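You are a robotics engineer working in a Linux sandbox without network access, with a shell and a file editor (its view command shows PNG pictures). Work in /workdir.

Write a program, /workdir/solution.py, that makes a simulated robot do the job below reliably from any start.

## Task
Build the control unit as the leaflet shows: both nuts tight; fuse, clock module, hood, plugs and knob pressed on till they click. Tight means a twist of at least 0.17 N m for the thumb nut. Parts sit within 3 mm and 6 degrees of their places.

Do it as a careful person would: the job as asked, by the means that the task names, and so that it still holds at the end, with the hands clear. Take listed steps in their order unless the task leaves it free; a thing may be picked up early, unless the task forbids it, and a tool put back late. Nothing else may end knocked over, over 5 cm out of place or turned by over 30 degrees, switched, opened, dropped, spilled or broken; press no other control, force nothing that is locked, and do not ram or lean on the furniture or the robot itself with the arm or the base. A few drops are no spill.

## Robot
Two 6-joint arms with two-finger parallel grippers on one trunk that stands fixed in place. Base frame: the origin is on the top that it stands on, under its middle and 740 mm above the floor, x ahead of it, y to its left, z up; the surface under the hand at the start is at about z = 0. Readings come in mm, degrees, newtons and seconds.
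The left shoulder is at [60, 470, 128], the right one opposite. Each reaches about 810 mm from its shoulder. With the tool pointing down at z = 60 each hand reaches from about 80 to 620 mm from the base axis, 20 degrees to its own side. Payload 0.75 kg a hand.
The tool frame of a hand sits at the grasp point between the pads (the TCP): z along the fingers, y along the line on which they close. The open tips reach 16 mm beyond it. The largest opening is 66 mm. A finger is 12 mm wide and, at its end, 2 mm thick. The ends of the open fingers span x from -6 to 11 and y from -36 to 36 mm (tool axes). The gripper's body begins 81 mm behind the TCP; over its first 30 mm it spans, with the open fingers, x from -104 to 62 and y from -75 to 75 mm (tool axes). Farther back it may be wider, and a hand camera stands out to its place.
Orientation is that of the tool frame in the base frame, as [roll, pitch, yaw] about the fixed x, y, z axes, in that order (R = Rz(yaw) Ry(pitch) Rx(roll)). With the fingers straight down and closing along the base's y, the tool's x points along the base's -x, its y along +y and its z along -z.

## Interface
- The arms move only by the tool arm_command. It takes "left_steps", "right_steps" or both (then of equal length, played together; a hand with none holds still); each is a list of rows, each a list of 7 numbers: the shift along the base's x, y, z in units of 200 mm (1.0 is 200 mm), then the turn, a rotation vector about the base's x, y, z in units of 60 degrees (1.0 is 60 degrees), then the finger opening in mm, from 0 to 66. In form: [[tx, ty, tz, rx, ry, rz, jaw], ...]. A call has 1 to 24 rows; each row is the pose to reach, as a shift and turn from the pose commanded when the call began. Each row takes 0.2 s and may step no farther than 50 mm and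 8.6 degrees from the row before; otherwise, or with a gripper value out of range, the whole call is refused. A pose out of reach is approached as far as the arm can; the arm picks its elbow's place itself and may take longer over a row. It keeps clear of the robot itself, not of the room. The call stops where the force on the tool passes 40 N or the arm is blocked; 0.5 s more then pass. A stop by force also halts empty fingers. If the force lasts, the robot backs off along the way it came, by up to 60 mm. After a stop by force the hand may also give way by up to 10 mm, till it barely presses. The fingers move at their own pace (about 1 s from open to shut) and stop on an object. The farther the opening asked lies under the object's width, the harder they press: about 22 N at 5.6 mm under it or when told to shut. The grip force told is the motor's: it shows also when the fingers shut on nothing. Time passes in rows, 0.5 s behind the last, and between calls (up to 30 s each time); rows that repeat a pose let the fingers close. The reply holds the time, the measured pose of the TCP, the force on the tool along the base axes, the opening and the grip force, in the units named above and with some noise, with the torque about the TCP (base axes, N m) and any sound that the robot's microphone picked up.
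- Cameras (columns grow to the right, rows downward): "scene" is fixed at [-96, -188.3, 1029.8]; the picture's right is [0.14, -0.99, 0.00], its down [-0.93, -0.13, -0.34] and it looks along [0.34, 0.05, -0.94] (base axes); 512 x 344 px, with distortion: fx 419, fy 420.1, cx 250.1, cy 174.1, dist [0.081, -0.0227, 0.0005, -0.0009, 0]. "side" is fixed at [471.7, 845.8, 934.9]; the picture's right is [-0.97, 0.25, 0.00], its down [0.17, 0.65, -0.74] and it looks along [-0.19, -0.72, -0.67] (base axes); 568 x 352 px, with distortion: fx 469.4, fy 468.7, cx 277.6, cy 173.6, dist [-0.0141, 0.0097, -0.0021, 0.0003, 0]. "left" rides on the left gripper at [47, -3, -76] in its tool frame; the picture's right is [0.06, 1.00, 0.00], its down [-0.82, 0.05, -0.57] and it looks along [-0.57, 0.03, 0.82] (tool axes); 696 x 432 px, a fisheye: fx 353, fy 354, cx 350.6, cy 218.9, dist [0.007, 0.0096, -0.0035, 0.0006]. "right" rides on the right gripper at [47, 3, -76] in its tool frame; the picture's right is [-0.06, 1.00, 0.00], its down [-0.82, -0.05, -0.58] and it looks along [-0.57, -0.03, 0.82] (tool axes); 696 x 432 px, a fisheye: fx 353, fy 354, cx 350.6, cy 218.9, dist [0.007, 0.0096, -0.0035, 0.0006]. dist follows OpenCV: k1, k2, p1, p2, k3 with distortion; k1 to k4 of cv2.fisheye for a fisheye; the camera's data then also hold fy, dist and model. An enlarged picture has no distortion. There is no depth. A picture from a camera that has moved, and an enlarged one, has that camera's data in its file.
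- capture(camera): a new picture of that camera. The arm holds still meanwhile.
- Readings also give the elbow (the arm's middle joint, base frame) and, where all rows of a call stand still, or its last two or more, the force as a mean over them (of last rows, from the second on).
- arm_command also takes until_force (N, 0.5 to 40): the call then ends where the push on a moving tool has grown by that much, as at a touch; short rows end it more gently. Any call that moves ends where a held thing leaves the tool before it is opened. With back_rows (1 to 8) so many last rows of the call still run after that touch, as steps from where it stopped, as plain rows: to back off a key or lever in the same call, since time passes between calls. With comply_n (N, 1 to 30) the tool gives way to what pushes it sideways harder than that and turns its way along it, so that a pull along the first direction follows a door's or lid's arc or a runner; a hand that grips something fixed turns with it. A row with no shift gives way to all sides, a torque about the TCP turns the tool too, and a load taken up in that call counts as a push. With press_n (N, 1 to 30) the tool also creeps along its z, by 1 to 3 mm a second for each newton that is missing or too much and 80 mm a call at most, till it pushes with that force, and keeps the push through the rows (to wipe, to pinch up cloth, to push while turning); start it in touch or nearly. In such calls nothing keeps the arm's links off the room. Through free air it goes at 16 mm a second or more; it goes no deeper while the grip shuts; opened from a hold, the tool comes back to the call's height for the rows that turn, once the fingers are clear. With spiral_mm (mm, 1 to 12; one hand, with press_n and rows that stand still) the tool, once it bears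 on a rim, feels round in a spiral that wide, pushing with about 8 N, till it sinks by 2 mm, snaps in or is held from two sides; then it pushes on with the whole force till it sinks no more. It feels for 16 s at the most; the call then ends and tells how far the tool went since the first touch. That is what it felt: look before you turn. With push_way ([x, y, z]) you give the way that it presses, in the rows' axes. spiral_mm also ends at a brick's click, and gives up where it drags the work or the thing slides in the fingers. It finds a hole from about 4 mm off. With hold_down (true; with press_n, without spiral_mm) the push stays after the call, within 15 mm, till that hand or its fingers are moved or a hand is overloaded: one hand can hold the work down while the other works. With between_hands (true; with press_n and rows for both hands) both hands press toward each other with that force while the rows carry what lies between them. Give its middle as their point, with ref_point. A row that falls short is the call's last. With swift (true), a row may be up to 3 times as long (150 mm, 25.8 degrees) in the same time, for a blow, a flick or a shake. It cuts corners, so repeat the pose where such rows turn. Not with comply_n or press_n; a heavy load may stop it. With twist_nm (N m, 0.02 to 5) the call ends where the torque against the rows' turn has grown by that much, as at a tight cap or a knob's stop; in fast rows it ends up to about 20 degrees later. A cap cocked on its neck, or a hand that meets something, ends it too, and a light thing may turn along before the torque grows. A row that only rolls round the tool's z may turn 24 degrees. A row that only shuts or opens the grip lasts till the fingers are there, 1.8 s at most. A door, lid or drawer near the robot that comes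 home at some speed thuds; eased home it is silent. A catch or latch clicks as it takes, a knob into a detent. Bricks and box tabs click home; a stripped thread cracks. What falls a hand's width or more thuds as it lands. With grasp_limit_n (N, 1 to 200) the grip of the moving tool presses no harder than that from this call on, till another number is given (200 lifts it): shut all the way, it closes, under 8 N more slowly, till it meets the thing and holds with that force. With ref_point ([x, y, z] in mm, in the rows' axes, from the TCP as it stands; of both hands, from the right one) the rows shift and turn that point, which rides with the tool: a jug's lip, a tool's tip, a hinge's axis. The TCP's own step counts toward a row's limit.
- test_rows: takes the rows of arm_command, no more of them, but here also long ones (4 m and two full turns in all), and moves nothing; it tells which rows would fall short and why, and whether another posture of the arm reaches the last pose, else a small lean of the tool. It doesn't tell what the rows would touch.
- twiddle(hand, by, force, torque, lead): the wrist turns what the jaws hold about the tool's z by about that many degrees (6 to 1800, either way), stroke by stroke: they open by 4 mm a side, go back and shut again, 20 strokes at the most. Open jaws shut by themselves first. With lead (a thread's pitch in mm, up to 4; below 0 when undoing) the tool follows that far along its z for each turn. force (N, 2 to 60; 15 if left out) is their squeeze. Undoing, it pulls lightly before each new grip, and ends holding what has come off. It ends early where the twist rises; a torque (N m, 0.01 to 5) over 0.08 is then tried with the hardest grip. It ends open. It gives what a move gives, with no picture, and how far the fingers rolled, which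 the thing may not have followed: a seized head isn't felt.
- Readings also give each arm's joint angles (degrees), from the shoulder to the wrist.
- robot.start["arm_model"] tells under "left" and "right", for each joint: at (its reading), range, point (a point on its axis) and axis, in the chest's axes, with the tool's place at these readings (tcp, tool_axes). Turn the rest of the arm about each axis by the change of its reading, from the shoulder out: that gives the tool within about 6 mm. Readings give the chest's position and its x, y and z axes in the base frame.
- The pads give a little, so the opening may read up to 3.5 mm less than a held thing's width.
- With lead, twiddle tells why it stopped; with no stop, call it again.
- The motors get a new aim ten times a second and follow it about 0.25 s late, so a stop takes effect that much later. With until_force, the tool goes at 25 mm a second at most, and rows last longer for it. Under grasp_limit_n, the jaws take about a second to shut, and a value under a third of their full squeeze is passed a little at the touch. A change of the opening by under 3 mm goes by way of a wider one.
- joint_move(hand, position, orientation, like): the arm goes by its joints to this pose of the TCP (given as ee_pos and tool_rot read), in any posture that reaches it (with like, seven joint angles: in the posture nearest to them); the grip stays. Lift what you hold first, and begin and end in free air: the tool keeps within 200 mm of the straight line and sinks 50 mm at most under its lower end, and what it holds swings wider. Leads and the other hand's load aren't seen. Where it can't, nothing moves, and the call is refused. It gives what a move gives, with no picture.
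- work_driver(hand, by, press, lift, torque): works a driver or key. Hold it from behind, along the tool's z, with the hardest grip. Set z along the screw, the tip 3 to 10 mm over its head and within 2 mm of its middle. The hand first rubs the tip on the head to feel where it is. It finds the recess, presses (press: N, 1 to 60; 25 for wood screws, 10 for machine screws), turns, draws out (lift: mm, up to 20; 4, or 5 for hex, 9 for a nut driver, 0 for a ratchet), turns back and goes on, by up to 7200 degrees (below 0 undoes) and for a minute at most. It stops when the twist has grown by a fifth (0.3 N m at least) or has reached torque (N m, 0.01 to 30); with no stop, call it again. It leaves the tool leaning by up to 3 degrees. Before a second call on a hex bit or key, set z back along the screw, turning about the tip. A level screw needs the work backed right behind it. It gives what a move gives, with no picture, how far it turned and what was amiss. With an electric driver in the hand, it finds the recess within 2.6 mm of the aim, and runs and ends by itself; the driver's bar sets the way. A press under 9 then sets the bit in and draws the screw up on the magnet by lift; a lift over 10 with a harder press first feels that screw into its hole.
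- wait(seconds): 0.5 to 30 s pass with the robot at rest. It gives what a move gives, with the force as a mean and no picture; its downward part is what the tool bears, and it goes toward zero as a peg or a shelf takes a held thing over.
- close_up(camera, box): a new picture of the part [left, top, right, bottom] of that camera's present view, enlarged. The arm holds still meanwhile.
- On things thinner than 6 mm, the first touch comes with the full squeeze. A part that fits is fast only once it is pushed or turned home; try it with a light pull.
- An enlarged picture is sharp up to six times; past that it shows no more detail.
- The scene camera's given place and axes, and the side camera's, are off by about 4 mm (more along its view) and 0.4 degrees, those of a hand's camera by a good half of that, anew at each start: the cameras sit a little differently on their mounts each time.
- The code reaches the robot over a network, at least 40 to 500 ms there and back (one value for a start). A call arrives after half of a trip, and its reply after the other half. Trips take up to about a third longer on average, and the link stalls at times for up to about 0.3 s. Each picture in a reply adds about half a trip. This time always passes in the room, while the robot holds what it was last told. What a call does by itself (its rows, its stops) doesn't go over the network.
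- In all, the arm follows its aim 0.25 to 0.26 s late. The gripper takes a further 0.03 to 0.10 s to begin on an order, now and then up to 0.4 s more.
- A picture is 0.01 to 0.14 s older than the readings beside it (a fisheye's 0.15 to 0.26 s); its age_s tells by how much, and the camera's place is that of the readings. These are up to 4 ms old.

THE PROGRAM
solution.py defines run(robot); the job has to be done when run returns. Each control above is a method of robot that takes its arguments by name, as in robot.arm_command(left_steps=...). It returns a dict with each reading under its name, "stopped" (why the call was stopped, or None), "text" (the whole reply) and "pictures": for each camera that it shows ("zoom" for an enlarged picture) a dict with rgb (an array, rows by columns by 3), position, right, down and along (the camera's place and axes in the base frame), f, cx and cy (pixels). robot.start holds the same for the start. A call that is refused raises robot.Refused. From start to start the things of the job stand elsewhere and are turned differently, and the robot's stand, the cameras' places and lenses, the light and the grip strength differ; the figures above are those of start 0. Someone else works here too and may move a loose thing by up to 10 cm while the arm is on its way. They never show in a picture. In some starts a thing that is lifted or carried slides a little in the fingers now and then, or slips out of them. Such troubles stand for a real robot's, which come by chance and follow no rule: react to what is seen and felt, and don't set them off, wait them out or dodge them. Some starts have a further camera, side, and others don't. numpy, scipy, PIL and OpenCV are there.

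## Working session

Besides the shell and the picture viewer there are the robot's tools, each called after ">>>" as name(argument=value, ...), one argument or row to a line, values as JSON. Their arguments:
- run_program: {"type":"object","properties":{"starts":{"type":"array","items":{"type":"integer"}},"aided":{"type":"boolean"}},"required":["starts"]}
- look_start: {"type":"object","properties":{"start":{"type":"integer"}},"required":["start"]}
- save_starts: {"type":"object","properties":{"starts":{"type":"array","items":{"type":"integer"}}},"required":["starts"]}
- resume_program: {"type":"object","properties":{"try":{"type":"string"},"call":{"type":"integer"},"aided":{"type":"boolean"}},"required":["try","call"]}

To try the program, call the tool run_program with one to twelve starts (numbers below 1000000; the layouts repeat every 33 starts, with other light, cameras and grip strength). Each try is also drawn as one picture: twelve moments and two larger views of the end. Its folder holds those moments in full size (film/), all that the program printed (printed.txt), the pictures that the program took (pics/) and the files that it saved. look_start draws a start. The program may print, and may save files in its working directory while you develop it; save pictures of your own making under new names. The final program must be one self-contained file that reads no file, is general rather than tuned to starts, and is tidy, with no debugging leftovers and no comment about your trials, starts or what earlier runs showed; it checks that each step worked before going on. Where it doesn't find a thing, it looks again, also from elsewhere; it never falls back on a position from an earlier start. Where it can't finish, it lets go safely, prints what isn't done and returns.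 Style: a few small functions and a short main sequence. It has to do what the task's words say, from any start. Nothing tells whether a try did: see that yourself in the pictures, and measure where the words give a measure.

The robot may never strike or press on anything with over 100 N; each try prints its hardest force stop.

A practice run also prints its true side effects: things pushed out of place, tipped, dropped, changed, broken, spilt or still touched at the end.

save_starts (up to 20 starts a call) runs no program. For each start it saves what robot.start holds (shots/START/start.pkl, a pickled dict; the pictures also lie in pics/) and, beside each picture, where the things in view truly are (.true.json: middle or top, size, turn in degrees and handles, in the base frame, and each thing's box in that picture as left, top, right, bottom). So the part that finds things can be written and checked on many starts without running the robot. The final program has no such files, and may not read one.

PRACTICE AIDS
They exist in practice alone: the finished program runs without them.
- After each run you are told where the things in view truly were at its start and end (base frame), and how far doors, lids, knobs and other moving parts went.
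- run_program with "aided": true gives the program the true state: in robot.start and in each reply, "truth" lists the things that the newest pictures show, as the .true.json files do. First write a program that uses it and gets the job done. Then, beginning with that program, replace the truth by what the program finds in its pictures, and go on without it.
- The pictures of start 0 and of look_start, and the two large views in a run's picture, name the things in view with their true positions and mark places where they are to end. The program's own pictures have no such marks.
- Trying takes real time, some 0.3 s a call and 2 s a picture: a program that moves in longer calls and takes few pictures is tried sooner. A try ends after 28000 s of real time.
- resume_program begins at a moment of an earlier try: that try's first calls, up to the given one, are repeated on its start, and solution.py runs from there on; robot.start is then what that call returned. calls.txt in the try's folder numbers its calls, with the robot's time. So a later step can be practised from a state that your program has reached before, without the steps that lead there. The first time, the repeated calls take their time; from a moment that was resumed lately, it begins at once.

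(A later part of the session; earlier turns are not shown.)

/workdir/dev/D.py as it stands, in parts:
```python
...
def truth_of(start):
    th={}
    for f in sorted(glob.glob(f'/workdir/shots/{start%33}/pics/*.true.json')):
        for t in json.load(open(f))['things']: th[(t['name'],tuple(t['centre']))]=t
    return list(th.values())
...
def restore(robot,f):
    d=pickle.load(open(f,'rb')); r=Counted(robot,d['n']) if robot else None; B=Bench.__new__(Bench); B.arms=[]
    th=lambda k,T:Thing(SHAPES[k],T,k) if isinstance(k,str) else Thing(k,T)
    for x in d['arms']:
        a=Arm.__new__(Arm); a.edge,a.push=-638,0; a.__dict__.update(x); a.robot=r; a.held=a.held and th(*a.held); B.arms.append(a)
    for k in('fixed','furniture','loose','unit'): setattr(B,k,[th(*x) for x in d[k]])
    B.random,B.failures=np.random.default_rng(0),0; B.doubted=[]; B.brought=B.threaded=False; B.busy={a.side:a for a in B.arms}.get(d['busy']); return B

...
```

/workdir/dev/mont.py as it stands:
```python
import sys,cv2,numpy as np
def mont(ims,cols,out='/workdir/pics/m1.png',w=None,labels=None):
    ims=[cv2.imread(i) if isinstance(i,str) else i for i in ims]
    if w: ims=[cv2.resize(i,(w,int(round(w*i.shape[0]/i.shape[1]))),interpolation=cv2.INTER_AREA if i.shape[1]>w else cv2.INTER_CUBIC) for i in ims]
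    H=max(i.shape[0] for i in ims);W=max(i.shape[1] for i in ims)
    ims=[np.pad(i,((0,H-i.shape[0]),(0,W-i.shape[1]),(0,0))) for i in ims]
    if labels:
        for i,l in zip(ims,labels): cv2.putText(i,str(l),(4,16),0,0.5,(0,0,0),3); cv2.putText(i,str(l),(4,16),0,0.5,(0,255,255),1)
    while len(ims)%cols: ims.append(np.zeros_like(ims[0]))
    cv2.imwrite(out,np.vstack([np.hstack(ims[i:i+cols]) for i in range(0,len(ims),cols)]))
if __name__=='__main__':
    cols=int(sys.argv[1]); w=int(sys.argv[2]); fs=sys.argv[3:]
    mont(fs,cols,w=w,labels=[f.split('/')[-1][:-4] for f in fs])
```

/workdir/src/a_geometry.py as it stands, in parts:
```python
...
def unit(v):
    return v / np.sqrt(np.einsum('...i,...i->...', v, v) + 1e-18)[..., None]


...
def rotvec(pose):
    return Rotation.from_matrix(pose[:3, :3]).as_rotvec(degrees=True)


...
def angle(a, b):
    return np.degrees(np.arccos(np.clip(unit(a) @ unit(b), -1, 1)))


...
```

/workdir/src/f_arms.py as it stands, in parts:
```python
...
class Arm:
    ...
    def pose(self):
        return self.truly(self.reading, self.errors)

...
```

```bash
cd /workdir; cat src/k_handling.py src/l_nuts.py
```

```text
# ---------------------------------------------------------------- picking up and setting down

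def pinning_pose(bench, arm, picker, point):
    """The pose with the shut fingertips on the tray as near to the point as the other hand lets them, or None."""
    relief = Relief(bench.things() + [Thing(hand(66, 0), picker.pose)])
    ahead = np.degrees(np.arctan2(*(point - arm.shoulder)[1::-1]))
    for away in range(24, 73, 8):
        spots = np.array([point - away * turn(Z * (ahead + side))[:3, 0] for side in range(-90, 91, 30)])
        poses = [tool_pose(spot, ahead + heading, pitch) @ shift(*-TIP) for spot in spots[relief.heights[relief.cells(spots)] > 12]
                 for heading in range(-30, 31, 15) for pitch in (-15, -30, -45)]
        poses = [pose for pose in poses if leeway(arm, pose) > 3 and relief.clears(apply(raised(pose, 4), hand_points(0, 0)), 6)]
        if poses:
            return handiest(arm, np.array(poses), arm.wanted)


def pull_out(bench, picker, thing):
    """Draws a part slowly out of the tray, which is so light that the other hand has to hold it down."""
    helper = next(arm for arm in bench.arms if arm is not picker)
    tool = pinning_pose(bench, helper, picker, np.r_[thing.centre[:2], TRAY_TOP])
    if tool is None:
        return
    above, height = perch(helper, tool), picker.pose[2, 3]
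    behind = shift(*-200 * unit(tool[:3, 2] * [1, 1, 0])) @ above
    helper.swing(behind, 0)
    try:
        helper.slide(above, speed=100)
        helper.slide(raised(tool, 20), speed=100)
        helper.creep(raised(tool, 3), 2)
        helper.bear(tool[2, 3] - 8, 22)
        log('pinned', tool[:3, 3] - thing.centre, gap(tool, helper.pose), helper.read('contact_force'))  #DBG
        for _ in range(50):
            picker.sink(-2 * (picker.load > -14), min(picker.load - 3, 0))
            picker.call('wait', seconds=1.5)
            log(' pull', picker.pose[2, 3] - height, picker.read('contact_force'), picker.read('opening'))  #DBG
            if picker.pose[2, 3] > height + 12:
                return
        let_go(picker)
        raise Trouble(f'the {thing.kind} sticks in the tray')
    finally:
        helper.ease()
        helper.slide(above)
        helper.slide(behind)
        park(helper)


def pick(bench, thing, grasp):
    """Takes a loose part, after a last look at it from just above."""
    arm, cover = grasp.arm, bench.things(thing)
    bench.go(arm, raised(thing.pose @ grasp.pose, 35), grasp.opening)
    views = [arm.close_up(thing.corners, 1.5)]
    fitted, = fit([thing], views, 4, cover, (3, 3, 0.1, 0.3, 0.3, 0.01 if thing.kind in ROUND else 3))
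    log('hover', gap(thing.pose, fitted.pose), outline(fitted, views, cover), 'tilt', angle(-(thing.pose @ grasp.pose)[:3, 2], Z), grasp.pose[:3, 3], pic=(views[0], [fitted]))  #DBG
    if outline(fitted, views, cover) < 0.5 * bench.strictness:
        bench.doubted.append(thing)
        raise Trouble(f'the {thing.kind} is not where it was')
    tool = fitted.pose @ grasp.pose
    arm.slide(raised(tool, 20), speed=80)
    arm.creep(tool, 2)
    arm.bear(tool[2, 3] + 0.3, 5, 3)
    arm.ease()
    arm.grip(0)
    log('shut', gap(tool, arm.pose), arm.read('opening'), grasp.width)  #DBG
    if abs(arm.read('opening') - grasp.width + 1) > 3:
        raise Trouble(f'the fingers missed the {thing.kind}')
    arm.held = thing.at(shift(*(inverse(arm.pose) @ tool)[:3, 3] * [1, 0, 1]) @ inverse(grasp.pose))
    arm.origin = fitted.pose
    if bench.sticks(thing):
        pull_out(bench, arm, thing)
    bench.loose.remove(thing)
    arm.slide(raised(arm.pose, 20), speed=50)


def look_in_hand(arm, points=()):
    """Sees how the held part sits in the fingers, in a picture that also takes in the points."""
    view = arm.close_up(np.vstack([apply(arm.pose, arm.held.corners), *points]), 1.4)
    expected, found = view.cover.pop(), []
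    for pitch, slid in itertools.product((0, -12, 12, -24, 24), (0, 5)):
        start = expected.at(view.tool @ shift(*PAD + Z * slid) @ turn(Y * pitch) @ shift(*-PAD) @ arm.held.pose)
        thing, = fit([start], [view], 4 if start.shape.small else 8, spread=(2, 0.7, 1.5, 2, 6, 2), axes=view.tool)
        found.append((outline(thing, [view]) * (0.9 if found else 1), thing))
        if found[0][0] > 0.6:
            break
    score, thing = max(found, key=lambda pair: pair[0])
    log('in hand', gap(inverse(view.tool) @ expected.pose @ shift(*expected.shape.centre), inverse(view.tool) @ thing.pose @ shift(*thing.shape.centre)), *[q for q, _ in found], arm.read('opening'), pic=(view, [thing]))  #DBG
    if score < 0.4 or arm.read('opening') < 2:
        raise Trouble(f'the {thing.kind} is not in the fingers as it was')
    arm.held = thing.at(inverse(view.tool) @ thing.pose)
    view.cover.append(thing)
    return view


def let_go(arm):
    """Opens the fingers a little and rises."""
    arm.ease()
    arm.held = None
    arm.grip(arm.read('opening') + 8)
    arm.slide(raised(arm.pose, 25), speed=60)


def set_down(bench, arm, pose):
    thing, tool = arm.held.at(pose), pose @ inverse(arm.held.pose)
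    bench.go(arm, raised(tool, 25))
    arm.creep(raised(tool, 5), 2)
    arm.bear(tool[2, 3] - 1.5, 4.5, 4)
    log('down', gap(tool, arm.pose))  #DBG
    let_go(arm)
    bench.loose.append(thing)
    return thing


def fetch(bench, kind, place):
    """Picks up such a part, setting it down and grasping it anew till it is held so that it can be mounted.

    Gives the arm, and the place turned as the part will sit there.
    """
    parts = [thing for thing in bench.loose if thing.kind == kind]
    if not parts:
        raise Trouble(f'no {kind} is to be seen')
    thing, goal = parts[bench.failures // 2 % len(parts)], bench.base.pose @ place
    for _ in range(5):
        thing = bench.examine(thing, goal)
        move = bench.plan(thing, goal)
        if not move:
            raise Trouble(f'there is no way to grasp the {kind}')
        grasp, pose, final = move
        pick(bench, thing, grasp)
        if final:
            return grasp.arm, inverse(bench.base.pose) @ pose
        thing = set_down(bench, grasp.arm, pose)
    raise Trouble(f'the {kind} could not be turned upright')


def free_hand(bench):
    """Lays what the working hand holds on a free spot, or else back where it was."""
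    arm = bench.busy
    if arm and arm.held and arm.read('opening') > 2:
        lift(arm)
        thing, width = arm.held.at(arm.pose @ arm.held.pose), arm.read('opening')
        layings = bench.layings(thing, [Grasp(arm, inverse(arm.held.pose), width, width, 0)], bench.relief())
        set_down(bench, arm, next(layings, (None, arm.origin))[1])
    elif arm and (arm.held or arm.jaw == 0):
        let_go(arm)


# ---------------------------------------------------------------- mounting

CLICKING = ('fuse', 'clock module', 'hood', 'green plug', 'orange plug', 'knob')


def guide_for(bench, kind):
    """That piece of the unit which guides such a part, and what may hide it."""
    if bench.top.kind == 'hood':
        display = [thing for thing in bench.unit if 'board' in thing.kind][-1]
        return Thing(SHAPES['terminals'], display.pose), bench.unit[bench.unit.index(bench.top) + 1:]
    guide = bench.top if kind in CLICKING and kind != 'hood' else bench.base
    return guide, [thing for thing in bench.unit if thing is not guide]


def line_up(bench, arm, place, entry):
    """Brings the held part over its place and measures both; gives the tool's pose with the part at home."""
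    tool, small = bench.base.pose @ place @ inverse(arm.held.pose), arm.held.shape.small
    corners, whole = apply(tool, arm.held.corners), np.vstack([thing.corners for thing in bench.unit])
    height = entry + 22 if small else max(entry + 22, whole[:, 2].max() - corners[:, 2].min() + 12)
    aside = tool[:3, 1] * [1, 1, 0] * (40 if small else 45 + 1.2 * arm.held.shape.size[2])
    beside = [perch(arm, shift(*way * aside) @ perch(arm, raised(tool, height))) for way in (1, -1)]
    bench.go(arm, handiest(arm, np.array(beside), arm.angles(tool)))
    views = [arm.close_up(whole)]
    arm.slide(perch(arm, raised(tool, height)))
    if arm.pose[2, 3] > tool[2, 3] + height + 8:
        arm.slide(raised(tool, height), speed=100)
    views.append(look_in_hand(arm, [corners]))
    bench.track(views)
    guide, cover = guide_for(bench, arm.held.kind)
    fitted, = fit([guide], views, 1.5, cover, (0.5, 0.5, 0.1, 0.1, 0.1, 0.3))
    log('guide', gap(guide.pose, fitted.pose), outline(fitted, views, cover))  #DBG
    return fitted.pose @ inverse(guide.pose) @ bench.base.pose @ place @ inverse(arm.held.pose)


def close_in(arm, tool):
    """Creeps down to the pose, starting anew till the tool ends right on it."""
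    for attempt in range(5):
        if attempt or angle(arm.pose[:3, 2], tool[:3, 2]) > 1.5:
            height = max(arm.pose[2, 3] - tool[2, 3], 18)
            arm.take_bearings()
            arm.slide(raised(tool, height + 14), speed=80)
            arm.slide(raised(tool, height), speed=80)
        miss = arm.creep(tool, 4)
        log(' close in', miss, gap(tool, arm.pose))  #DBG
        if miss < 0.7 + 0.1 * attempt:
            return


def thread_on(bench, arm, place, entry):
    """Gets the held part into its guide, trying anew where it meets the rim; gives the tool's height at home."""
    kind, clicks = arm.held.kind, arm.clicks
    for attempt in range(6):
        aside = shift(*turn(Z * 90 * attempt)[:3, 0] * 0.8 * (attempt > 1))
        tool = line_up(bench, arm, place, entry)
        home = tool @ arm.held.pose
        close_in(arm, aside @ raised(tool, entry + 2))
        arm.bear(tool[2, 3] + entry - 4.5, 13 if kind in CLICKING else 7, 6.5)
        if arm.clicks > clicks:
            return tool[2, 3]
        look_in_hand(arm)
        ends = np.outer([-0.35, 0.35], X * arm.held.shape.size)
        misses = apply(arm.pose @ arm.held.pose, ends) - apply(home, ends)
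        log('probe', gap(home, arm.pose @ arm.held.pose), entry - misses[:, 2], arm.read('contact_force'))  #DBG
        if misses[:, 2].min() > entry + 6:
            raise Trouble(f'something is in the way of the {kind}')
        if misses[:, 2].max() < entry - 1.7 and np.linalg.norm(misses[:, :2].mean(0)) < 4.5:
            return (home @ inverse(arm.held.pose))[2, 3]
        arm.ease()
        arm.slide(raised(arm.pose, 20), speed=50)
    raise Trouble(f'the {kind} does not go in')


def mount(bench, kind, place, entry):
    """Fetches such a part, lowers it to its place, presses it there if it is one that clicks, and lets go."""
    arm, place = fetch(bench, kind, place)
    clicks, bench.brought = arm.clicks, True
    height = thread_on(bench, arm, place, entry)
    if kind in CLICKING:
        if arm.clicks == clicks:
            arm.bear(height - 6, 22)
        arm.bear(height - 6, 14, 3)
    else:
        arm.bear(height + 0.5, 7, 14)
    log('home', arm.pose[2, 3] - height, arm.read('contact_force'))  #DBG
    if 'board' in kind and arm.pose[2, 3] > height + 8:
        raise Trouble(f'the {kind} jams')
    let_go(arm)


def press(bench, point):
    """Presses on a point with the shut fingertips till something clicks."""
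    arm, relief = bench.arms_for(point)[0], bench.relief()
    poses = [tool_pose(point, heading) @ shift(*-TIP) for heading in range(0, 360, 15)]
    poses = [pose for pose in poses if relief.clears(apply(raised(pose, 9), hand_points(0, 0)), 1)] or poses
    tool = handiest(arm, np.array(poses), arm.wanted)
    bench.go(arm, raised(tool, 22), 0)
    close_in(arm, raised(tool, 3))
    arm.bear(tool[2, 3] - 14, 24)
    arm.ease()
    arm.slide(raised(arm.pose, 20), speed=50)


def inspect(bench, kind, place, entry):
    """Looks at a place on the unit; gives how high above it such a part stands, or None. One that is amiss counts as loose."""
    part = Thing(SHAPES[kind], bench.base.pose @ place, kind)
    arm = bench.busy or bench.arms_for(part.centre)[0]
    views = bench.look(arm, apply(part.pose, part.shape.centre + (part.shape.corners - part.shape.centre) * (3 if part.shape.small else 1)))
    bench.track(views, part)
    home = bench.base.pose @ place
    starts = [part.at(raised(home, height)) for height in ([0, entry / 2, entry] if entry < 15 else [0])]
    found = [fit(fit([start], views, 4, bench.unit), views, 2, bench.unit)[0] for start in starts]
    seen_part = max(found, key=lambda thing: agreement(thing, views, bench.unit))
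    miss = gap(home, seen_part.pose)
    log('placed', miss, outline(seen_part, views, bench.unit), agreement(seen_part, views, bench.unit), pic=(views[0], [seen_part, *bench.unit]))  #DBG
    if outline(seen_part, views, bench.unit) < (0.4 if part.shape.small else 0.32) or agreement(seen_part, views, bench.unit) < 0.18:
        return None
    askew = max(angle(seen_part.pose[:3, 2], home[:3, 2]), abs(miss[5]) * (kind not in ROUND))
    if np.linalg.norm((seen_part.centre - part.at(home).centre)[:2]) < 2.7 and askew < (15 if part.shape.small else 4):
        return miss[2]
    bench.loose = [seen_part] + [thing for thing in bench.loose if np.linalg.norm(thing.centre - seen_part.centre) > 12]


# ---------------------------------------------------------------- tightening a nut

TIGHT = 0.3  # N m; well above what is asked, for the reading holds some friction
NUT_OPENING, NUT_REACH = 33, 520


def draw_near(bench):
    """Slides the unit a little if a post stands so far out that no hand could turn a nut on it."""
    def reach(pose):
        return np.min([arm.reach(apply(pose, np.c_[POSTS, [0, 0]])) for arm in bench.arms], axis=0).max()

    def clear(step, spare):
        return all(around.clears(apply(nudged(start, share * step), swept), spare) for share in (0.5, 1))

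    start, arm = levelled(bench.base.pose), bench.arms_for(bench.base.centre)[0]
    if reach(start) < NUT_REACH:
        return
    relief, around = bench.relief(), Relief(bench.fixed + bench.furniture + bench.loose)
    grips = [tool_pose((x, 0, 17), heading) for x in (0, -35, 35, -70, 70) for heading in (0, 180)]
    grips = np.array([grip for grip in grips if relief.clears(apply(start @ grip, hand_points(66, 66)), 2)])
    if not len(grips):
        return
    grip = inverse(start) @ handiest(arm, start @ grips, arm.wanted, abs(grips[:, 0, 3]) / 15)
    swept = np.vstack([apply(grip, hand_points(66, 66)), bench.base.shape.edges.points + Z])
    steps = [np.array([x, y, 0, 0, 0, spin]) for x, y in itertools.product(range(-40, 41, 8), repeat=2)
             for spin in range(-20, 21, 10) if np.hypot(x, y) < 43]
    steps = sorted([step for step in steps if reach(nudged(start, step)) < reach(start) - 8],
                   key=lambda step: max(reach(nudged(start, step)), NUT_REACH - 8) + np.linalg.norm(step[:2]) / 5 + abs(step[5]) / 2)
    step = next((step for spare, count in [(20, 30), (4, None)] for step in steps[:count] if clear(step, spare)), None)
    log('draw near', reach(start), step, grip[:3, 3], reach(nudged(start, step)) if step is not None else 0)  #DBG
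    if step is None:
        return
    bench.track(bench.look(arm, bench.base.corners, start @ grip))
    tool, goal = bench.base.pose @ grip, nudged(bench.base.pose, step)
    bench.go(arm, raised(tool, 25))
    arm.creep(tool, 3)
    arm.grip(0)
    log('shut', gap(tool, arm.pose), arm.read('opening'))  #DBG
    if arm.read('opening') < 52:
        raise Trouble('the fingers missed the base')
    arm.slide(raised(goal @ grip, 3), speed=20)
    arm.bear(tool[2, 3] - 1, 5, 3)
    let_go(arm)
    bench.unit = carried(bench.unit, bench.base.pose, goal)


def stroke_at(bench, arm, pose):
    """The upright tool round a nut at this pose, rolled right back, and how far it has room to roll from there."""
    tool, relief = shift(*pose[:2, 3], pose[2, 3] + 21) @ DOWN, bench.relief()
    rolls = np.arange(-165, 166, 15)
    poses = tool @ turn(np.outer(rolls - arm.angles(tool)[5], Z))
    free = [relief.clears(apply(pose, hand_points(NUT_OPENING, 24)), 2) for pose in poses]
    first, last = max(((i, j) for i, j in itertools.combinations(range(len(rolls)), 2) if all(free[i:j + 1])),
                      key=lambda pair: pair[1] - pair[0], default=(0, 6))
    return poses[first], rolls[last] - rolls[first]


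def turn_nut(arm, stroke, nearly_home):
    """One stroke, pressing down lest the base turn along; tells whether the nut is tight."""
    height, start = arm.pose[2, 3], arm.wanted[5]
    arm.bear(height - 3, 14 if nearly_home else 12, 3)
    log(' pressed', arm.pose[2, 3] - height, arm.read('contact_force'), '%.3f' % arm.twist)  #DBG
    if not nearly_home:
        arm.roll(stroke, 20, twist_nm=0.1)
        log(' rolled', arm.wanted[5] - start, arm.pose[2, 3] - height, arm.read('contact_force'), '%.3f' % arm.twist)  #DBG
        return False
    seated = arm.roll(stroke - 15, 5, twist_nm=0.08)
    log(' crept', arm.wanted[5] - start, arm.pose[2, 3] - height, arm.read('contact_force'), '%.3f' % arm.twist)  #DBG
    if seated:
        arm.bear(height - 3.5, 14, 3)
        for _ in range(6):
            arm.roll(3, 1.5)
            log('  tighten', arm.wanted[5] - start, arm.pose[2, 3] - height, arm.read('contact_force'), '%.3f' % arm.twist)  #DBG
            if arm.twist > TIGHT:
                return True
    return False


def screw_down(bench, place, height):
    """Runs a nut down its post from that height and tightens it, finding it anew before each stroke."""
    arm = bench.arms_for((bench.base.pose @ place)[:3, 3])[0]
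    nut = Thing(SHAPES['nut'], raised(bench.base.pose @ place, height), 'nut')
    bench.go(arm, raised(stroke_at(bench, arm, nut.pose)[0], 22), NUT_OPENING)
    views = [arm.close_up(bench.top.corners)]
    for _ in range(40):
        bench.track(views, nut)
        nut, = fit([nut.at(raised(bench.base.pose @ place, height))], views, 3, bench.unit, (0.5, 0.5, 2, 1, 1, 0.01))
        if outline(nut, views, bench.unit) < 0.45:
            raise Trouble('the nut is not on its post')
        height = gap(bench.base.pose @ place, nut.pose)[2]
        bench.threaded |= height < 3
        tool, stroke = stroke_at(bench, arm, nut.pose)
        log('nut', stroke, gap(bench.base.pose @ place, nut.pose), outline(nut, views, bench.unit), truth(arm), pic=(views[-1], [nut]))  #DBG
        arm.slide(raised(tool, 17), speed=60)
        arm.creep(tool, 3)
        arm.bear(tool[2, 3], 6, 3)
        arm.grip(0)
        log(' grip', gap(tool, arm.pose), arm.read('opening'), arm.read('contact_force'), '%.3f' % arm.twist)  #DBG
        tight = turn_nut(arm, stroke, height < stroke / 330)
        arm.ease()
        arm.grip(NUT_OPENING)
        arm.slide(raised(arm.pose, 30), speed=80)
        if tight:
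            return
        views = []
        for share in (0.5, 1):
            arm.roll(share * (arm.angles(tool)[5] - arm.wanted[5]), 23)
            views.append(arm.close_up(apply(nut.pose, nut.shape.corners * 2.5)))
    raise Trouble('the nut does not get tight')
```

```bash
cd /workdir; cat src/m_main.py; cat dev/build.py dev/driver.py dev/res.sh dev/resume.py dev/ed.py dev/lg.sh
```

```text
# ---------------------------------------------------------------- the job

# The leaflet's steps: the part, its place in the axes of the base, and how high above that it enters its guide.
STEPS = [
    ('supply board', (0, 0, 15), 57), ('fuse', (8, 3, 17.4), 7),
    *[('spacer', (*post, 16.6), 55.4) for post in POSTS], ('logic board', (0, 0, 38.6), 33.4), ('clock module', (4, 3, 41.4), 6.8),
    *[('spacer', (*post, 40.2), 31.8) for post in POSTS], ('display board', (0, 0, 62.2), 9.8),
    *[('nut', (*post, 63.8), 8.2) for post in POSTS], ('hood', (0, 0, 6.6), 5),
    ('green plug', (-15, 14, 71.8), 10.3), ('orange plug', (19, 14, 71.8), 10.3), ('knob', (19, -11, 84.2), 10),
]
ATTEMPTS = 8


def install(bench, steps, clicks):
    """Does the first of the steps, or what is left to do of it, and sees that the part sits at its place."""
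    def clicked():
        return kind in CLICKING and bench.clicks > clicks

    kinds = [step[0] for step in steps]
    kind, place, entry = kinds[0], shift(*steps[0][1]), steps[0][2]
    height = inspect(bench, kind, place, entry) if bench.brought and not clicked() else None
    if height is None and not clicked() and not bench.threaded:
        if bench.failures and sum(thing.kind == kind for thing in bench.loose) < kinds.count(kind):
            bench.loose += bench.strays(kind)
        if 'nut' in kinds and not bench.failures:
            draw_near(bench)
        mount(bench, kind, place, entry)
        height = None if clicked() else inspect(bench, kind, place, entry)
    if height is not None and kind in CLICKING and not clicked():
        press(bench, apply(raised(bench.base.pose @ place, height), [0, 2.5 * (kind == 'hood'), SHAPES[kind].corners[:, 2].max()]))
        bench.brought = bench.failures % 2 == 0  # after two presses in vain the part is looked for anew
    if kind == 'nut' and (height is not None or bench.threaded):
        screw_down(bench, place, height or 0)
    elif not (clicked() if kind in CLICKING else height is not None and height < 3.2):
        raise Trouble(f'the {kind} is not home')
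    bench.unit.append(Thing(SHAPES[kind], bench.base.pose @ place, kind))


def work_on(bench, steps):
    """Tries the first of the steps till it is done, with a new look at the whole bench after each failure."""
    clicks, bench.brought, bench.threaded = bench.clicks, False, False
    for bench.failures in range(ATTEMPTS):
        try:
            if bench.failures or not bench.loose:
                free_hand(bench)
                bench.survey([step[0] for step in steps], shift(*steps[0][1]))
            install(bench, steps, clicks)
            return True
        except Exception as trouble:
            print(f'{steps[0][0]}: {trouble}')
            log('TROUBLE', f'{steps[0][0]}: {trouble}', '' if isinstance(trouble, Trouble) else 'CRASH ' + __import__('traceback').format_exc())  #DBG
            if bench.failures >= DEV_LIMIT: return False  #DBG
    return False


def run(robot):
    bench, steps = Bench(robot), list(STEPS)
    bench, steps = dev_start(bench, steps)  #DBG
    while steps and work_on(bench, steps):
        steps.pop(0)
        checkpoint(bench, len(STEPS) - len(steps))  #DBG
        if len(STEPS) - len(steps) >= DEV_UNTIL: break  #DBG
    try:
        free_hand(bench)
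        bench.make_way()
    except Exception as trouble:
        print(trouble)
    print('Not done: ' + ', '.join(step[0] for step in steps) if steps else 'The control unit is built.')
"""concatenates src/ into one file without the dev lines"""
import glob,re,sys,subprocess
text=''.join(open(f).read() for f in sorted(glob.glob('/workdir/src/[a-z]_*.py')))
text=''.join(l for l in text.splitlines(True) if not l.rstrip().endswith('#DBG'))
assert not re.search(r'\blog\(\'|heard\(|DEV_|truth|dump_views|checkpoint|\.dbg|dev_start|DBG',text)
out=sys.argv[1] if len(sys.argv)>1 else '/workdir/solution.py'
open(out,'w').write(text); compile(text,out,'exec'); print(len(text.splitlines()),'lines')
import sys; sys.path[:0]=['/workdir/dev']
import D,S
def run(robot):
    S.DEV_LIMIT=4; S.DEV_UNTIL=15
    S.run(D.Counted(robot))
#!/bin/bash
# res.sh try checkpoint until limit
sed "s/=LIMIT/=${4:-1}/; s/=UNTIL/=$3/; s#runs/CK#runs/$1/ck_$2.pkl#" /workdir/dev/resume.py > /workdir/solution.py; grep "^checkpoint $2 " /workdir/runs/$1/log.txt
import sys; sys.path[:0]=['/workdir/dev']
import D,S
def run(robot):
    S.DEV_LIMIT=LIMIT; S.DEV_UNTIL=UNTIL; S.DEV_RESUME='/workdir/runs/CK'
    r=D.Counted(robot); r.start=D.FakeRobot(0).start
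    S.run(r)
def sub(f,a,b,c=1):
    s=open(f).read(); assert a in s,(f,a); open(f,'w').write(s.replace(a,b) if c==0 else s.replace(a,b,c))
def between(f,a,b,new):
    s=open(f).read(); i=s.index(a); j=s.index(b,i) if b else len(s); open(f,'w').write(s[:i]+new+s[j:])
#!/bin/bash
# lg.sh run start [exclude-regex] [width]
sed 's/  */ /g; s/\[ /[/g; s/ \]/]/g; s/-0\. /0 /g; s/\. / /g' /workdir/runs/$1_start$2/log.txt | grep -v "joints allow\|stops so far\|test_rows\|${3:-creep}" | cut -c1-${4:-160}
```

```bash
cd /workdir; cat dev/S.py dev/D.py; cat /tmp/w/k.py; ls runs/035_start32 | head -40; ls runs/035_start30 | head -20; df -h /workdir | tail -1; nproc; free -g
```

```text
"""loads all source pieces into one namespace"""
import glob,os
os.environ.setdefault('OPENBLAS_NUM_THREADS','1')
for _f in sorted(glob.glob('/workdir/src/[a-z]_*.py')):
    exec(compile(open(_f).read(),_f,'exec'),globals())
np.set_printoptions(precision=2,suppress=True,linewidth=200)
cv2.setNumThreads(1)
_pics=[0]
def log(*a,pic=None):
    import D
    if pic is not None:
        _pics[0]+=1; D.save_ov(pic[0],pic[1],'p%03d_%s'%(_pics[0],str(a[0]).replace(' ','_'))); a=a+('[p%d]'%_pics[0],)
    with open('log.txt','a') as f: print(*[('%.2f'%x if isinstance(x,(float,np.floating)) else x.round(1) if isinstance(x,np.ndarray) else x) for x in a],file=f)
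def jlog(a):
    import pickle
    if hasattr(a,'dbg') and 'runs' in os.getcwd():
        with open('jlog.pkl','ab') as f: pickle.dump((a.side,a.reply['clock'],a.shoulder,*a.dbg,a.wanted,a.ways,joints(a.shoulder,a.reading),a.read('contact_force')),f)

def heard(reply):
    for l in reply['text'].split('\n'):
        if l.strip() and not l.startswith(('left_','right_','chest','clock','stops so far')) and 'joints allow' not in l and ('pics/' not in l) and 'taken' not in l and 'times; it has' not in l: log('   **',l)
def dump_views(views):
    import D
    D.dump([D.pack(v) for v in views],'survey%d.pkl'%len(glob.glob('survey*.pkl')))
DEV_LIMIT,DEV_UNTIL,DEV_RESUME=9,99,None
def checkpoint(B,tag):
    import D; D.checkpoint(B,tag)
def dev_start(B,steps):
    import D
    if DEV_RESUME:
        B=D.restore(B.arms[0].robot.robot,DEV_RESUME); steps=steps[len(B.unit)-1:]
    return B,steps

_truth=[[]]
_heard=heard
def heard(reply):
    _heard(reply)
    if reply.get('truth'): _truth[0]=reply['truth']
def truth(arm): return ' '.join('%s:%s' % (t['name'][-4:],t['yaw'])+(':%s'%t['centre'][2] if 'nut' in t['name'] else '') for t in _truth[0] if isinstance(t,dict) and t['name'] in ('thumb nut','control unit base'))
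"""dev helpers"""
import pickle,json,glob,time
from S import *
def pack(v,**kw):
    d={k:x for k,x in v.__dict__.items() if k in('pose','focal','centre','dist','reading','jaw','mask')}
    d['png']=cv2.imencode('.png',v.rgb)[1]; d['side']=v.arm.side if hasattr(v,'arm') else None; d.update(kw); return d
def unpack(d):
    v=View.__new__(View); v.__dict__.update(d); v.rgb=cv2.imdecode(d['png'],1); v.blurred={}; return v
def load(f): return [unpack(d) for d in pickle.load(open(f,'rb'))]
def dump(vs,f): pickle.dump(vs,open(f,'wb'))
def truth_of(start):
    th={}
    for f in sorted(glob.glob(f'/workdir/shots/{start%33}/pics/*.true.json')):
        for t in json.load(open(f))['things']: th[(t['name'],tuple(t['centre']))]=t
    return list(th.values())
import os
def start_no(): return int(os.getcwd().split('start')[-1].split('_')[0])
def quick_arms(robot):
    arms=[Arm(robot,s) for s in ('left','right')]
    for a,e in zip(arms,pickle.load(open(f'/workdir/data/errors{start_no()}.pkl','rb'))): a.errors=e
    sv=load(f'/workdir/data/survey{start_no()}.pkl'); dress(sv,sv)
    for a in arms: a.grey=[v.arm.grey for v in sv if v.side==a.side][0]
    return arms

class FakeArm: pass
def dress(vs,survey):
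    """gives loaded views their arm's grey and fingers"""
    G=np.stack(np.meshgrid(np.arange(450,50,-8.),np.arange(300,-500,-8.),[0],indexing='ij'),-1).reshape(-1,3)
    arms={}
    for side in ('left','right'):
        a=arms[side]=FakeArm(); a.side=side; px=[]
        for v in survey:
            if v.side!=side: continue
            uv=v.pixels(G[v.shows(G)&(unit(v.pose[:3,3]-G)[...,2]>0.62)]).astype(int); uv=uv[v.mask[uv[:,1],uv[:,0]]>0]; px.append(v.rgb[uv[:,1],uv[:,0]])
        a.grey=np.median(np.vstack(px),axis=0)
    for v in vs:
        v.arm=arms[v.side]; s=1 if v.side=='right' else -1
        M=shift(47,2.8*s,-75.8); M[:3,:3]=Rotation.from_matrix(np.array([[-.06*s,1,0],[-.82,-.05*s,-.575],[-.57,-.035*s,.82]]).T).as_matrix()
        v.cover=[Thing(Solid(hand(v.jaw+5,v.jaw-5).blocks[4:]),v.pose@inverse(M))]
    return vs
def kind_of(t):
    n=t['name']
    if 'plug' in n: return 'green plug' if t['size'][0]>22 else 'orange plug'
    return {'control unit base':'base','control unit hood':'hood','thumb nut':'nut','control knob':'knob','blade fuse':'fuse'}.get(n,n)
def overlay(v,items,gain=1.0):
    im=(np.clip(v.rgb/v.arm.grey*0.5*gain,0,1)**0.75*255).astype(np.uint8)[...,::-1].copy()
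    for t in items:
        sp,P=seen(t,t.shape.edges,v,items,5000)
        for p in v.pixels(P): cv2.circle(im,(int(p[0]*16),int(p[1]*16)),16,(255,0,255),-1,cv2.LINE_AA,4)
    return im
def true_things(s):
    return [Thing(SHAPES[k],T,k) for k,q,T,t in pickle.load(open(f'/workdir/data/true{s}.pkl','rb'))]
def save_ov(v,items,name): cv2.imwrite(name+'.jpg',overlay(v,items))
class FakeRobot:
    def __init__(s,n): s.start=pickle.load(open(f'/workdir/shots/{n}/start.pkl','rb'))
def quick_bench(robot,n=None):
    n=start_no() if n is None else n
    B=Bench(robot); sv=load(f'/workdir/data/survey{n}.pkl'); dress(sv,sv)
    for a,e in zip(B.arms,pickle.load(open(f'/workdir/data/errors{n}.pkl','rb'))):
        a.errors=e; a.grey=[v.arm.grey for v in sv if v.side==a.side][0]
    B.arms[1].edge=bench_edge([v for v in sv if v.side=="right"])
    W=true_things(n); B.unit=[t for t in W if t.kind=='base']; B.loose=[t for t in W if t.kind!='base']; B.loose=[settled(t,Relief([Thing(SHAPES[k],T,k) for k,T in pickle.load(open(f'/workdir/data/found{n}.pkl','rb')) if k in FURNITURE])) for t in B.loose]; B.views=sv
    F=[Thing(SHAPES[k],T,k) for k,T in pickle.load(open(f'/workdir/data/found{n}.pkl','rb'))]
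    B.furniture=[t for t in F if t.kind in FURNITURE]; B.fixed+=leaflets(pickle.load(open(f'/workdir/data/cloud{n}.pkl','rb')))
    return B

class Counted:
    """counts the calls, for checkpoints"""
    def __init__(s,robot,n=0): s.robot,s.n,s.start,s.Refused=robot,n,robot.start,robot.Refused
    def __getattr__(s,name):
        def f(**kw): s.n+=1; return getattr(s.robot,name)(**kw)
        return f
def checkpoint(B,tag):
    r=B.arms[0].robot; strip=lambda ts:[(t.kind or t.shape,t.pose) for t in ts]
    d=dict(n=r.n,arms=[{k:(v if k!='held' or v is None else strip([v])[0]) for k,v in a.__dict__.items() if k!='robot'} for a in B.arms],busy=B.busy and B.busy.side,**{k:strip(getattr(B,k)) for k in('fixed','furniture','loose','unit')})
    for a in d['arms']: a['reply']={k:v for k,v in a['reply'].items() if k!='pictures'}
    dump(d,'ck_%s.pkl'%tag); log('checkpoint',tag,'call',r.n,'clock',max(a.reply['clock'] for a in B.arms))
def restore(robot,f):
    d=pickle.load(open(f,'rb')); r=Counted(robot,d['n']) if robot else None; B=Bench.__new__(Bench); B.arms=[]
    th=lambda k,T:Thing(SHAPES[k],T,k) if isinstance(k,str) else Thing(k,T)
    for x in d['arms']:
        a=Arm.__new__(Arm); a.edge,a.push=-638,0; a.__dict__.update(x); a.robot=r; a.held=a.held and th(*a.held); B.arms.append(a)
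    for k in('fixed','furniture','loose','unit'): setattr(B,k,[th(*x) for x in d[k]])
    B.random,B.failures=np.random.default_rng(0),0; B.doubted=[]; B.brought=B.threaded=False; B.busy={a.side:a for a in B.arms}.get(d['busy']); return B

def zooms(run):
    return sorted(glob.glob(run+'/pics/*_zoom.png'),key=lambda f:int(f.split('/')[-1].split('_')[0]))
def match_zoom(run,p):
    """index of the zoom picture under overlay number p"""
    o=cv2.imread(glob.glob(run+'/p%03d_*.jpg'%p)[0],0); t=lambda i:(lambda a:(a-a.mean())/a.std())(np.float32(cv2.resize(i,(24,24),interpolation=cv2.INTER_AREA)))
    c=run+'/thumbs.pkl'
    if not os.path.exists(c): dump([t(cv2.imread(f,0)) for f in zooms(run)],c)
    return int(np.argmax([(t(o)*x).mean() for x in pickle.load(open(c,'rb'))]))
def zoom_view(run,i,arm,jaw):
    f=zooms(run)[i]; pic=json.load(open(f[:-3]+'json')); pic['rgb']=cv2.imread(f)[...,::-1].copy()
    cam=picture_axes(pic); cam[:3,3]=pic['position']; reading=cam@inverse(arm.mount)
    v=View(pic,arm.camera(reading,arm.errors)); v.arm=arm; v.tool=arm.truly(reading,arm.errors); v.cover=[Thing(fingers(jaw),v.tool)]; return v
def aimed_at(vs):
    A=sum(np.eye(3)-np.outer(d,d) for d in [v.pose[:3,:3]@v.rays([np.array(v.rgb.shape[1::-1])/2])[0] for v in vs])
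    b=sum((np.eye(3)-np.outer(d,d))@v.eye for v in vs for d in [v.pose[:3,:3]@v.rays([np.array(v.rgb.shape[1::-1])/2])[0]])
    return np.linalg.solve(A,b)
import sys,re; sys.path[:0]=['/workdir/dev']
from D import *
variants={'pale7':Shape(disc('black',0,0,21.7,0,16),disc('pale',0,0,15.8,16),disc('black',0,0,7,-0.1,0.15)),
'ivory7':Shape(disc('black',0,0,21.7,0,16),disc('ivory',0,0,15.8,16),disc('black',0,0,7,-0.1,0.15)),
'ivory8':Shape(disc('black',0,0,21.7,0,16),disc('ivory',0,0,15.8,16),disc('black',0,0,8.2,-0.1,0.15))}
tiles=[]
for r in sorted(glob.glob('/workdir/runs/03[45]_start*')):
    L=open(r+'/log.txt').read()
    if 'checkpoint 14 ' not in L: continue
    B=restore(None,r+'/ck_14.pkl')
    for l in L.split('checkpoint 14 ')[1].split('\n'):
        if not l.startswith('examine'): continue
        tilt=float(l.split('tilt')[1].split()[0])
        if tilt<45: continue
        p=int(re.findall(r'\[p(\d+)',l)[0]); arm=B.arms[l.split()[1]=='right']; i=match_zoom(r,p); vs=[zoom_view(r,j,arm,34) for j in (i-1,i)]
        c=aimed_at(vs); rel=Relief(B.furniture); out=[]
        SHAPES['knob']=variants['ivory7']
        sc,t=search('knob',vs,np.r_[c[:2],max(c[2]-19,0)],attitudes('knob'),[],rel)
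        for name,sh in variants.items():
            ts=[fit([Thing(sh,P,'knob')],vs,2,[])[0] for P in (t.pose,t.pose@shift(0,0,16)@turn(X*180))]
            out.append('%s %.2f/%.2f'%(name,*[credit(x,vs,[],rel) for x in ts]))
        print(r[-2:],p,round(angle(t.pose[:3,2],Z)),*out,flush=True)
        tiles+=[cv2.putText(cv2.resize(overlay(v,[t]),(190,190)),'%s %d'%(r[-2:],p),(3,14),0,0.5,(0,255,255)) for v in vs]
tiles+=[tiles[0]*0]*(-len(tiles)%8); cv2.imwrite('/workdir/pics/m1.png',np.vstack([np.hstack(tiles[i:i+8]) for i in range(0,len(tiles),8)]))
calls.txt
ck_1.pkl
ck_2.pkl
ck_3.pkl
ck_4.pkl
film.png
log.txt
p001_examine.jpg
p002_hover.jpg
p003_track.jpg
p004_placed.jpg
p005_examine.jpg
p006_hover.jpg
p007_in_hand.jpg
p008_track.jpg
p009_in_hand.jpg
p010_track.jpg
p011_placed.jpg
p012_examine.jpg
p013_hover.jpg
p014_examine.jpg
p015_hover.jpg
p016_in_hand.jpg
p017_track.jpg
p018_in_hand.jpg
p019_track.jpg
p020_placed.jpg
p021_examine.jpg
p022_hover.jpg
p023_in_hand.jpg
p024_track.jpg
p025_in_hand.jpg
p026_track.jpg
p027_placed.jpg
p028_examine.jpg
p029_hover.jpg
p030_in_hand.jpg
p031_track.jpg
p032_in_hand.jpg
p033_track.jpg
calls.txt
ck_1.pkl
ck_10.pkl
ck_11.pkl
ck_12.pkl
ck_13.pkl
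ck_14.pkl
ck_15.pkl
ck_2.pkl
ck_3.pkl
ck_4.pkl
ck_5.pkl
ck_6.pkl
ck_7.pkl
ck_8.pkl
ck_9.pkl
film.png
log.txt
p001_examine.jpg
p002_hover.jpg
/dev/vda        252G  5.1G   77G   7% /
2
               total        used        free      shared  buff/cache   available
Mem:               3           0           2           0           1           3
Swap:              0           0           0
```

```bash
cd /workdir; dev/lg.sh 035 32 "creep\|bear" 200 | tail -45
```

```text
track [0.3 0.2 0 0.1 0 -0.9] 0.15 1 0.72 0.72 [p19]
placed [0.3 0.1 3.9 -0.8 -2.2 -0.1] 0.83 0.70 [p20]
 close in 0.52 [0.2 -0.3 0.8 -1.2 0.5 0.1]
 ** heard: snap
checkpoint 2 call 272 clock 446.10
examine left [0.5 -0.4 -0.2 -0.7 0.1 14.2] tilt 0.75 0.73 0.73 o 0.77 [0 0 -0.1] [p21]
hover [0.1 0.6 0 -0.1 0 -0.] 0.85 tilt 0.07 [0.3 -3.4 24.5] [p22]
shut [0.1 0.2 0.1 0.2 0 0.1] 13.00 14
in hand [0.2 0.6 -0.7 0.1 -0.6 0.] 0.84 13.00 [p23]
track [1.5 0.7 -0.6 -0.2 0 0.9] -0.48 27 0.51 0.52 [p24]
guide [-0.1 -0.2 0 0 0 -0.1] 0.53
 close in 0.69 [-0.5 0.6 1.7 -0.7 -0.2 -1.4]
in hand [0 0 -0.1 0 -0.1 0.] 0.85 13.00 [p25]
probe [-0.3 -0.1 49.9 -1 -0.3 -1.5] [5.6 5.5] [1.2, -0.7, 1.8]
home 1.02 [-1.6, 2.9, 7.1]
track [-1.9 0.9 0.2 -0.1 0.1 -0.7] -0.32 1 0.73 0.73 [p26]
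placed [-0.1 0.4 0 0 0.1 -1.6] 0.78 0.75 [p27]
checkpoint 3 call 311 clock 500.20
examine right [1 0.3 -1.3 0.9 -0.2 0.2] tilt 0.88 0.58 0.58 o 0.64 [0 0 0.7] [p28]
hover [0.3 0.7 0 0 0 0.] 0.74 tilt 0.02 [2.4 2.4 24.5] [p29]
shut [-0.8 -0.3 -1.5 -0.3 -0.2 0.] 12.90 14
in hand [0.5 -0.1 -1.2 -0.3 -0.4 0.1] 0.70 12.90 [p30]
track [0.6 -0.1 1.5 0.4 0 0.] 1.17 1 0.70 0.70 [p31]
guide [-0.2 -0.3 0 0 0.1 -0.] 0.63
 close in 0.43 [0.2 0.1 -1 0 -0.4 0.2]
in hand [0.3 0 -0.6 0 -0.1 -0.] 0.73 12.90 [p32]
probe [0.1 0.1 51.6 0.1 -0.6 0.3] [3.9 3.8] [1.0, 1.4, 2.1]
home 0.34 [0.7, 0.2, 2.0]
track [-0.1 -0.5 0.1 -0.2 0.1 -0.3] 1.32 1 0.71 0.71 [p33]
placed [-0.4 -0.3 -0.4 0.2 0.1 5.6] 0.80 0.70 [p34]
checkpoint 4 call 347 clock 547.30
examine right [0.3 -0.7 -1.2 -0.1 -0.7 0.3] tilt 0.90 0.47 o 0.72 [0 0 0.] [p35]
TROUBLE logic board: there is no way to grasp the logic board 
survey tray:0.38 foam:0.45 rack:0.53 hood:0.59 logi:0.30 disp:0.44 gree:0.53 spac:0.52 oran:0.51 spac:0.51 cloc:0.49 nut:0.46 knob:0.40 nut:0.39
examine right [0.7 -0.7 -2.4 -4.4 -2.5 -0.1] tilt 0.65 0.30 o 0.46 [0 0 0.] [p36]
TROUBLE logic board: there is no way to grasp the logic board 
survey tray:0.41 foam:0.47 rack:0.52 hood:0.60 disp:0.47 gree:0.58 spac:0.56 spac:0.50 oran:0.49 cloc:0.46 nut:0.44 nut:0.40 knob:0.40
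strays 0.00 0.00 0.00 0.00
TROUBLE logic board: no logic board is to be seen 
survey tray:0.38 foam:0.48 rack:0.51 hood:0.59 logi:0.30 disp:0.44 gree:0.54 spac:0.54 oran:0.51 spac:0.50 cloc:0.47 nut:0.44 knob:0.39 nut:0.38
examine right [0.8 -0.9 -1.3 -0.7 1.1 -0.3] tilt 4.26 0.30 o 0.48 [0 0 0.] [p37]
TROUBLE logic board: there is no way to grasp the logic board 
survey tray:0.41 foam:0.46 rack:0.51 hood:0.60 logi:0.34 disp:0.44 gree:0.53 spac:0.53 spac:0.52 oran:0.51 cloc:0.46 nut:0.40 nut:0.40 knob:0.39
examine right [0.5 -0.5 -2.2 -10.7 -4.4 -0.4] tilt 8.44 0.29 o 0.46 [0 0 0.] [p38]
TROUBLE logic board: there is no way to grasp the logic board 
```

```bash
cd /workdir; ls shots/32/pics runs/035_start32 | tail -30; python3 dev/mont.py 2 600 runs/035_start32/p035* runs/035_start32/p036* shots/32/pics/*scene.png; python3 - <<'E'
import sys; sys.path[:0]=['/workdir/dev']
from D import *
for t in truth_of(32): print(t['name'],t['centre'],t['size'],t.get('yaw'),{k:v for k,v in t.items() if k not in('name','centre','size','yaw','box')})
B=restore(None,'runs/035_start32/ck_4.pkl')
for t in B.loose+B.furniture+B.unit[:1]: print(t.kind,t.centre,rotvec(t.pose),angle(t.pose[:3,2],Z))
print(B.arms[1].edge)
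E
```

```text
p031_track.jpg
p032_in_hand.jpg
p033_track.jpg
p034_placed.jpg
p035_examine.jpg
p036_examine.jpg
p037_examine.jpg
p038_examine.jpg
printed.txt
solution.py
survey0.pkl
survey1.pkl
survey2.pkl
survey3.pkl
survey4.pkl
survey5.pkl

shots/32/pics:
000_left.json
000_left.png
000_left.true.json
000_right.json
000_right.png
000_right.true.json
000_scene.json
000_scene.png
000_scene.true.json
000_side.json
000_side.png
000_side.true.json
control unit base [265.0, -50.0, 36.0] [170.0, 58.0, 72.0] -90.0 {'tilt': 0, 'foot_top_z': [0.0, 72.0]}
supply board [286.0, -243.0, 22.0] [156.0, 46.0, 18.0] 56.0 {'tilt': 0, 'foot_top_z': [13.0, 31.0]}
logic board [438.0, -365.0, 8.0] [156.0, 46.0, 17.0] -141.0 {'tilt': 0, 'foot_top_z': [0.0, 17.0]}
display board [158.0, -229.0, 16.0] [156.0, 46.0, 32.0] 108.0 {'tilt': 0, 'foot_top_z': [0.0, 32.0]}
spacer [206.0, 21.0, 11.0] [14.0, 14.0, 22.0] -95.0 {'tilt': 0, 'foot_top_z': [0.0, 22.0]}
spacer [157.0, 69.0, 11.0] [14.0, 14.0, 22.0] 109.0 {'tilt': 0, 'foot_top_z': [0.0, 22.0]}
spacer [174.0, 223.0, 11.0] [14.0, 14.0, 22.0] 75.0 {'tilt': 0, 'foot_top_z': [0.0, 22.0]}
spacer [139.0, -62.0, 11.0] [14.0, 14.0, 22.0] -94.0 {'tilt': 0, 'foot_top_z': [0.0, 22.0]}
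thumb nut [387.0, 192.0, 21.0] [24.0, 24.0, 13.0] 177.0 {'tilt': 0, 'foot_top_z': [14.0, 27.0]}
thumb nut [220.0, 189.0, 21.0] [24.0, 24.0, 13.0] 40.0 {'tilt': 0, 'foot_top_z': [14.0, 27.0]}
blade fuse [436.0, -128.0, 3.0] [19.0, 5.0, 19.0] 35.0 {'tilt': 90, 'foot_top_z': [0.0, 5.0]}
clock module [333.0, 36.0, 9.0] [24.0, 14.0, 18.0] -157.0 {'tilt': 0, 'foot_top_z': [0.0, 19.0]}
terminal plug [161.0, 163.0, 13.0] [24.0, 13.0, 26.0] 105.0 {'tilt': 0, 'foot_top_z': [0.0, 26.0]}
terminal plug [375.0, -106.0, 13.0] [19.0, 13.0, 26.0] 20.0 {'tilt': 0, 'foot_top_z': [0.0, 26.0]}
control knob [215.0, 48.0, 11.0] [22.0, 22.0, 16.0] -1.0 {'tilt': 90, 'foot_top_z': [-2.0, 24.0]}
control unit hood [406.0, -343.0, 45.0] [170.0, 58.0, 77.0] 13.0 {'tilt': 11, 'foot_top_z': [0.0, 91.0]}
hood [ 400.76 -341.14   45.45] [11.33  0.06 13.43] 11.30562131915932
logic board [ 432.14 -363.3     7.79] [ 0.6  -0.26 38.84] 0.6403583528933734
display board [ 151.58 -228.34   16.86] [  0.62   0.34 108.06] 0.6101272405802346
orange plug [ 368.06 -104.9    13.16] [-0.    0.   21.38] 4.1878445891833914e-05
spacer [165.87 224.19  11.39] [-0.    0.    2.23] 2.3162298399097643e-05
spacer [198.12  21.99  11.13] [ 0.    0.   -2.87] 3.655308005830554e-05
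green plug [153.19 163.76  13.26] [  0.     0.   104.54] 3.6000507532561755e-05
clock module [325.1   37.84   9.38] [ 0.    0.   22.97] 5.721557577007162e-05
nut [212.42 190.25  22.19] [-0.   0.   0.2] 5.4841251494230584e-05
nut [379.07 193.8   22.27] [-0.   -9.93 -0.03] 9.933140666214562
knob [206.88  49.15  11.22] [90.   0.3  0.3] 89.99997710826479
tray [313.89 139.74   8.05] [0.41 0.23 0.19] 0.470976785823172
foam [316.7  286.56  24.86] [0.99 0.18 0.21] 1.006467121405337
 [285.   421.97  20.  ] [0. 0. 0.] 0.0
rack [ 310.05 -253.38    6.75] [0.05 0.33 0.2 ] 0.32834865994707063
base [258.34 -47.71  37.32] [ -0.05   0.19 -89.49] 0.17244912807255994
-634
```

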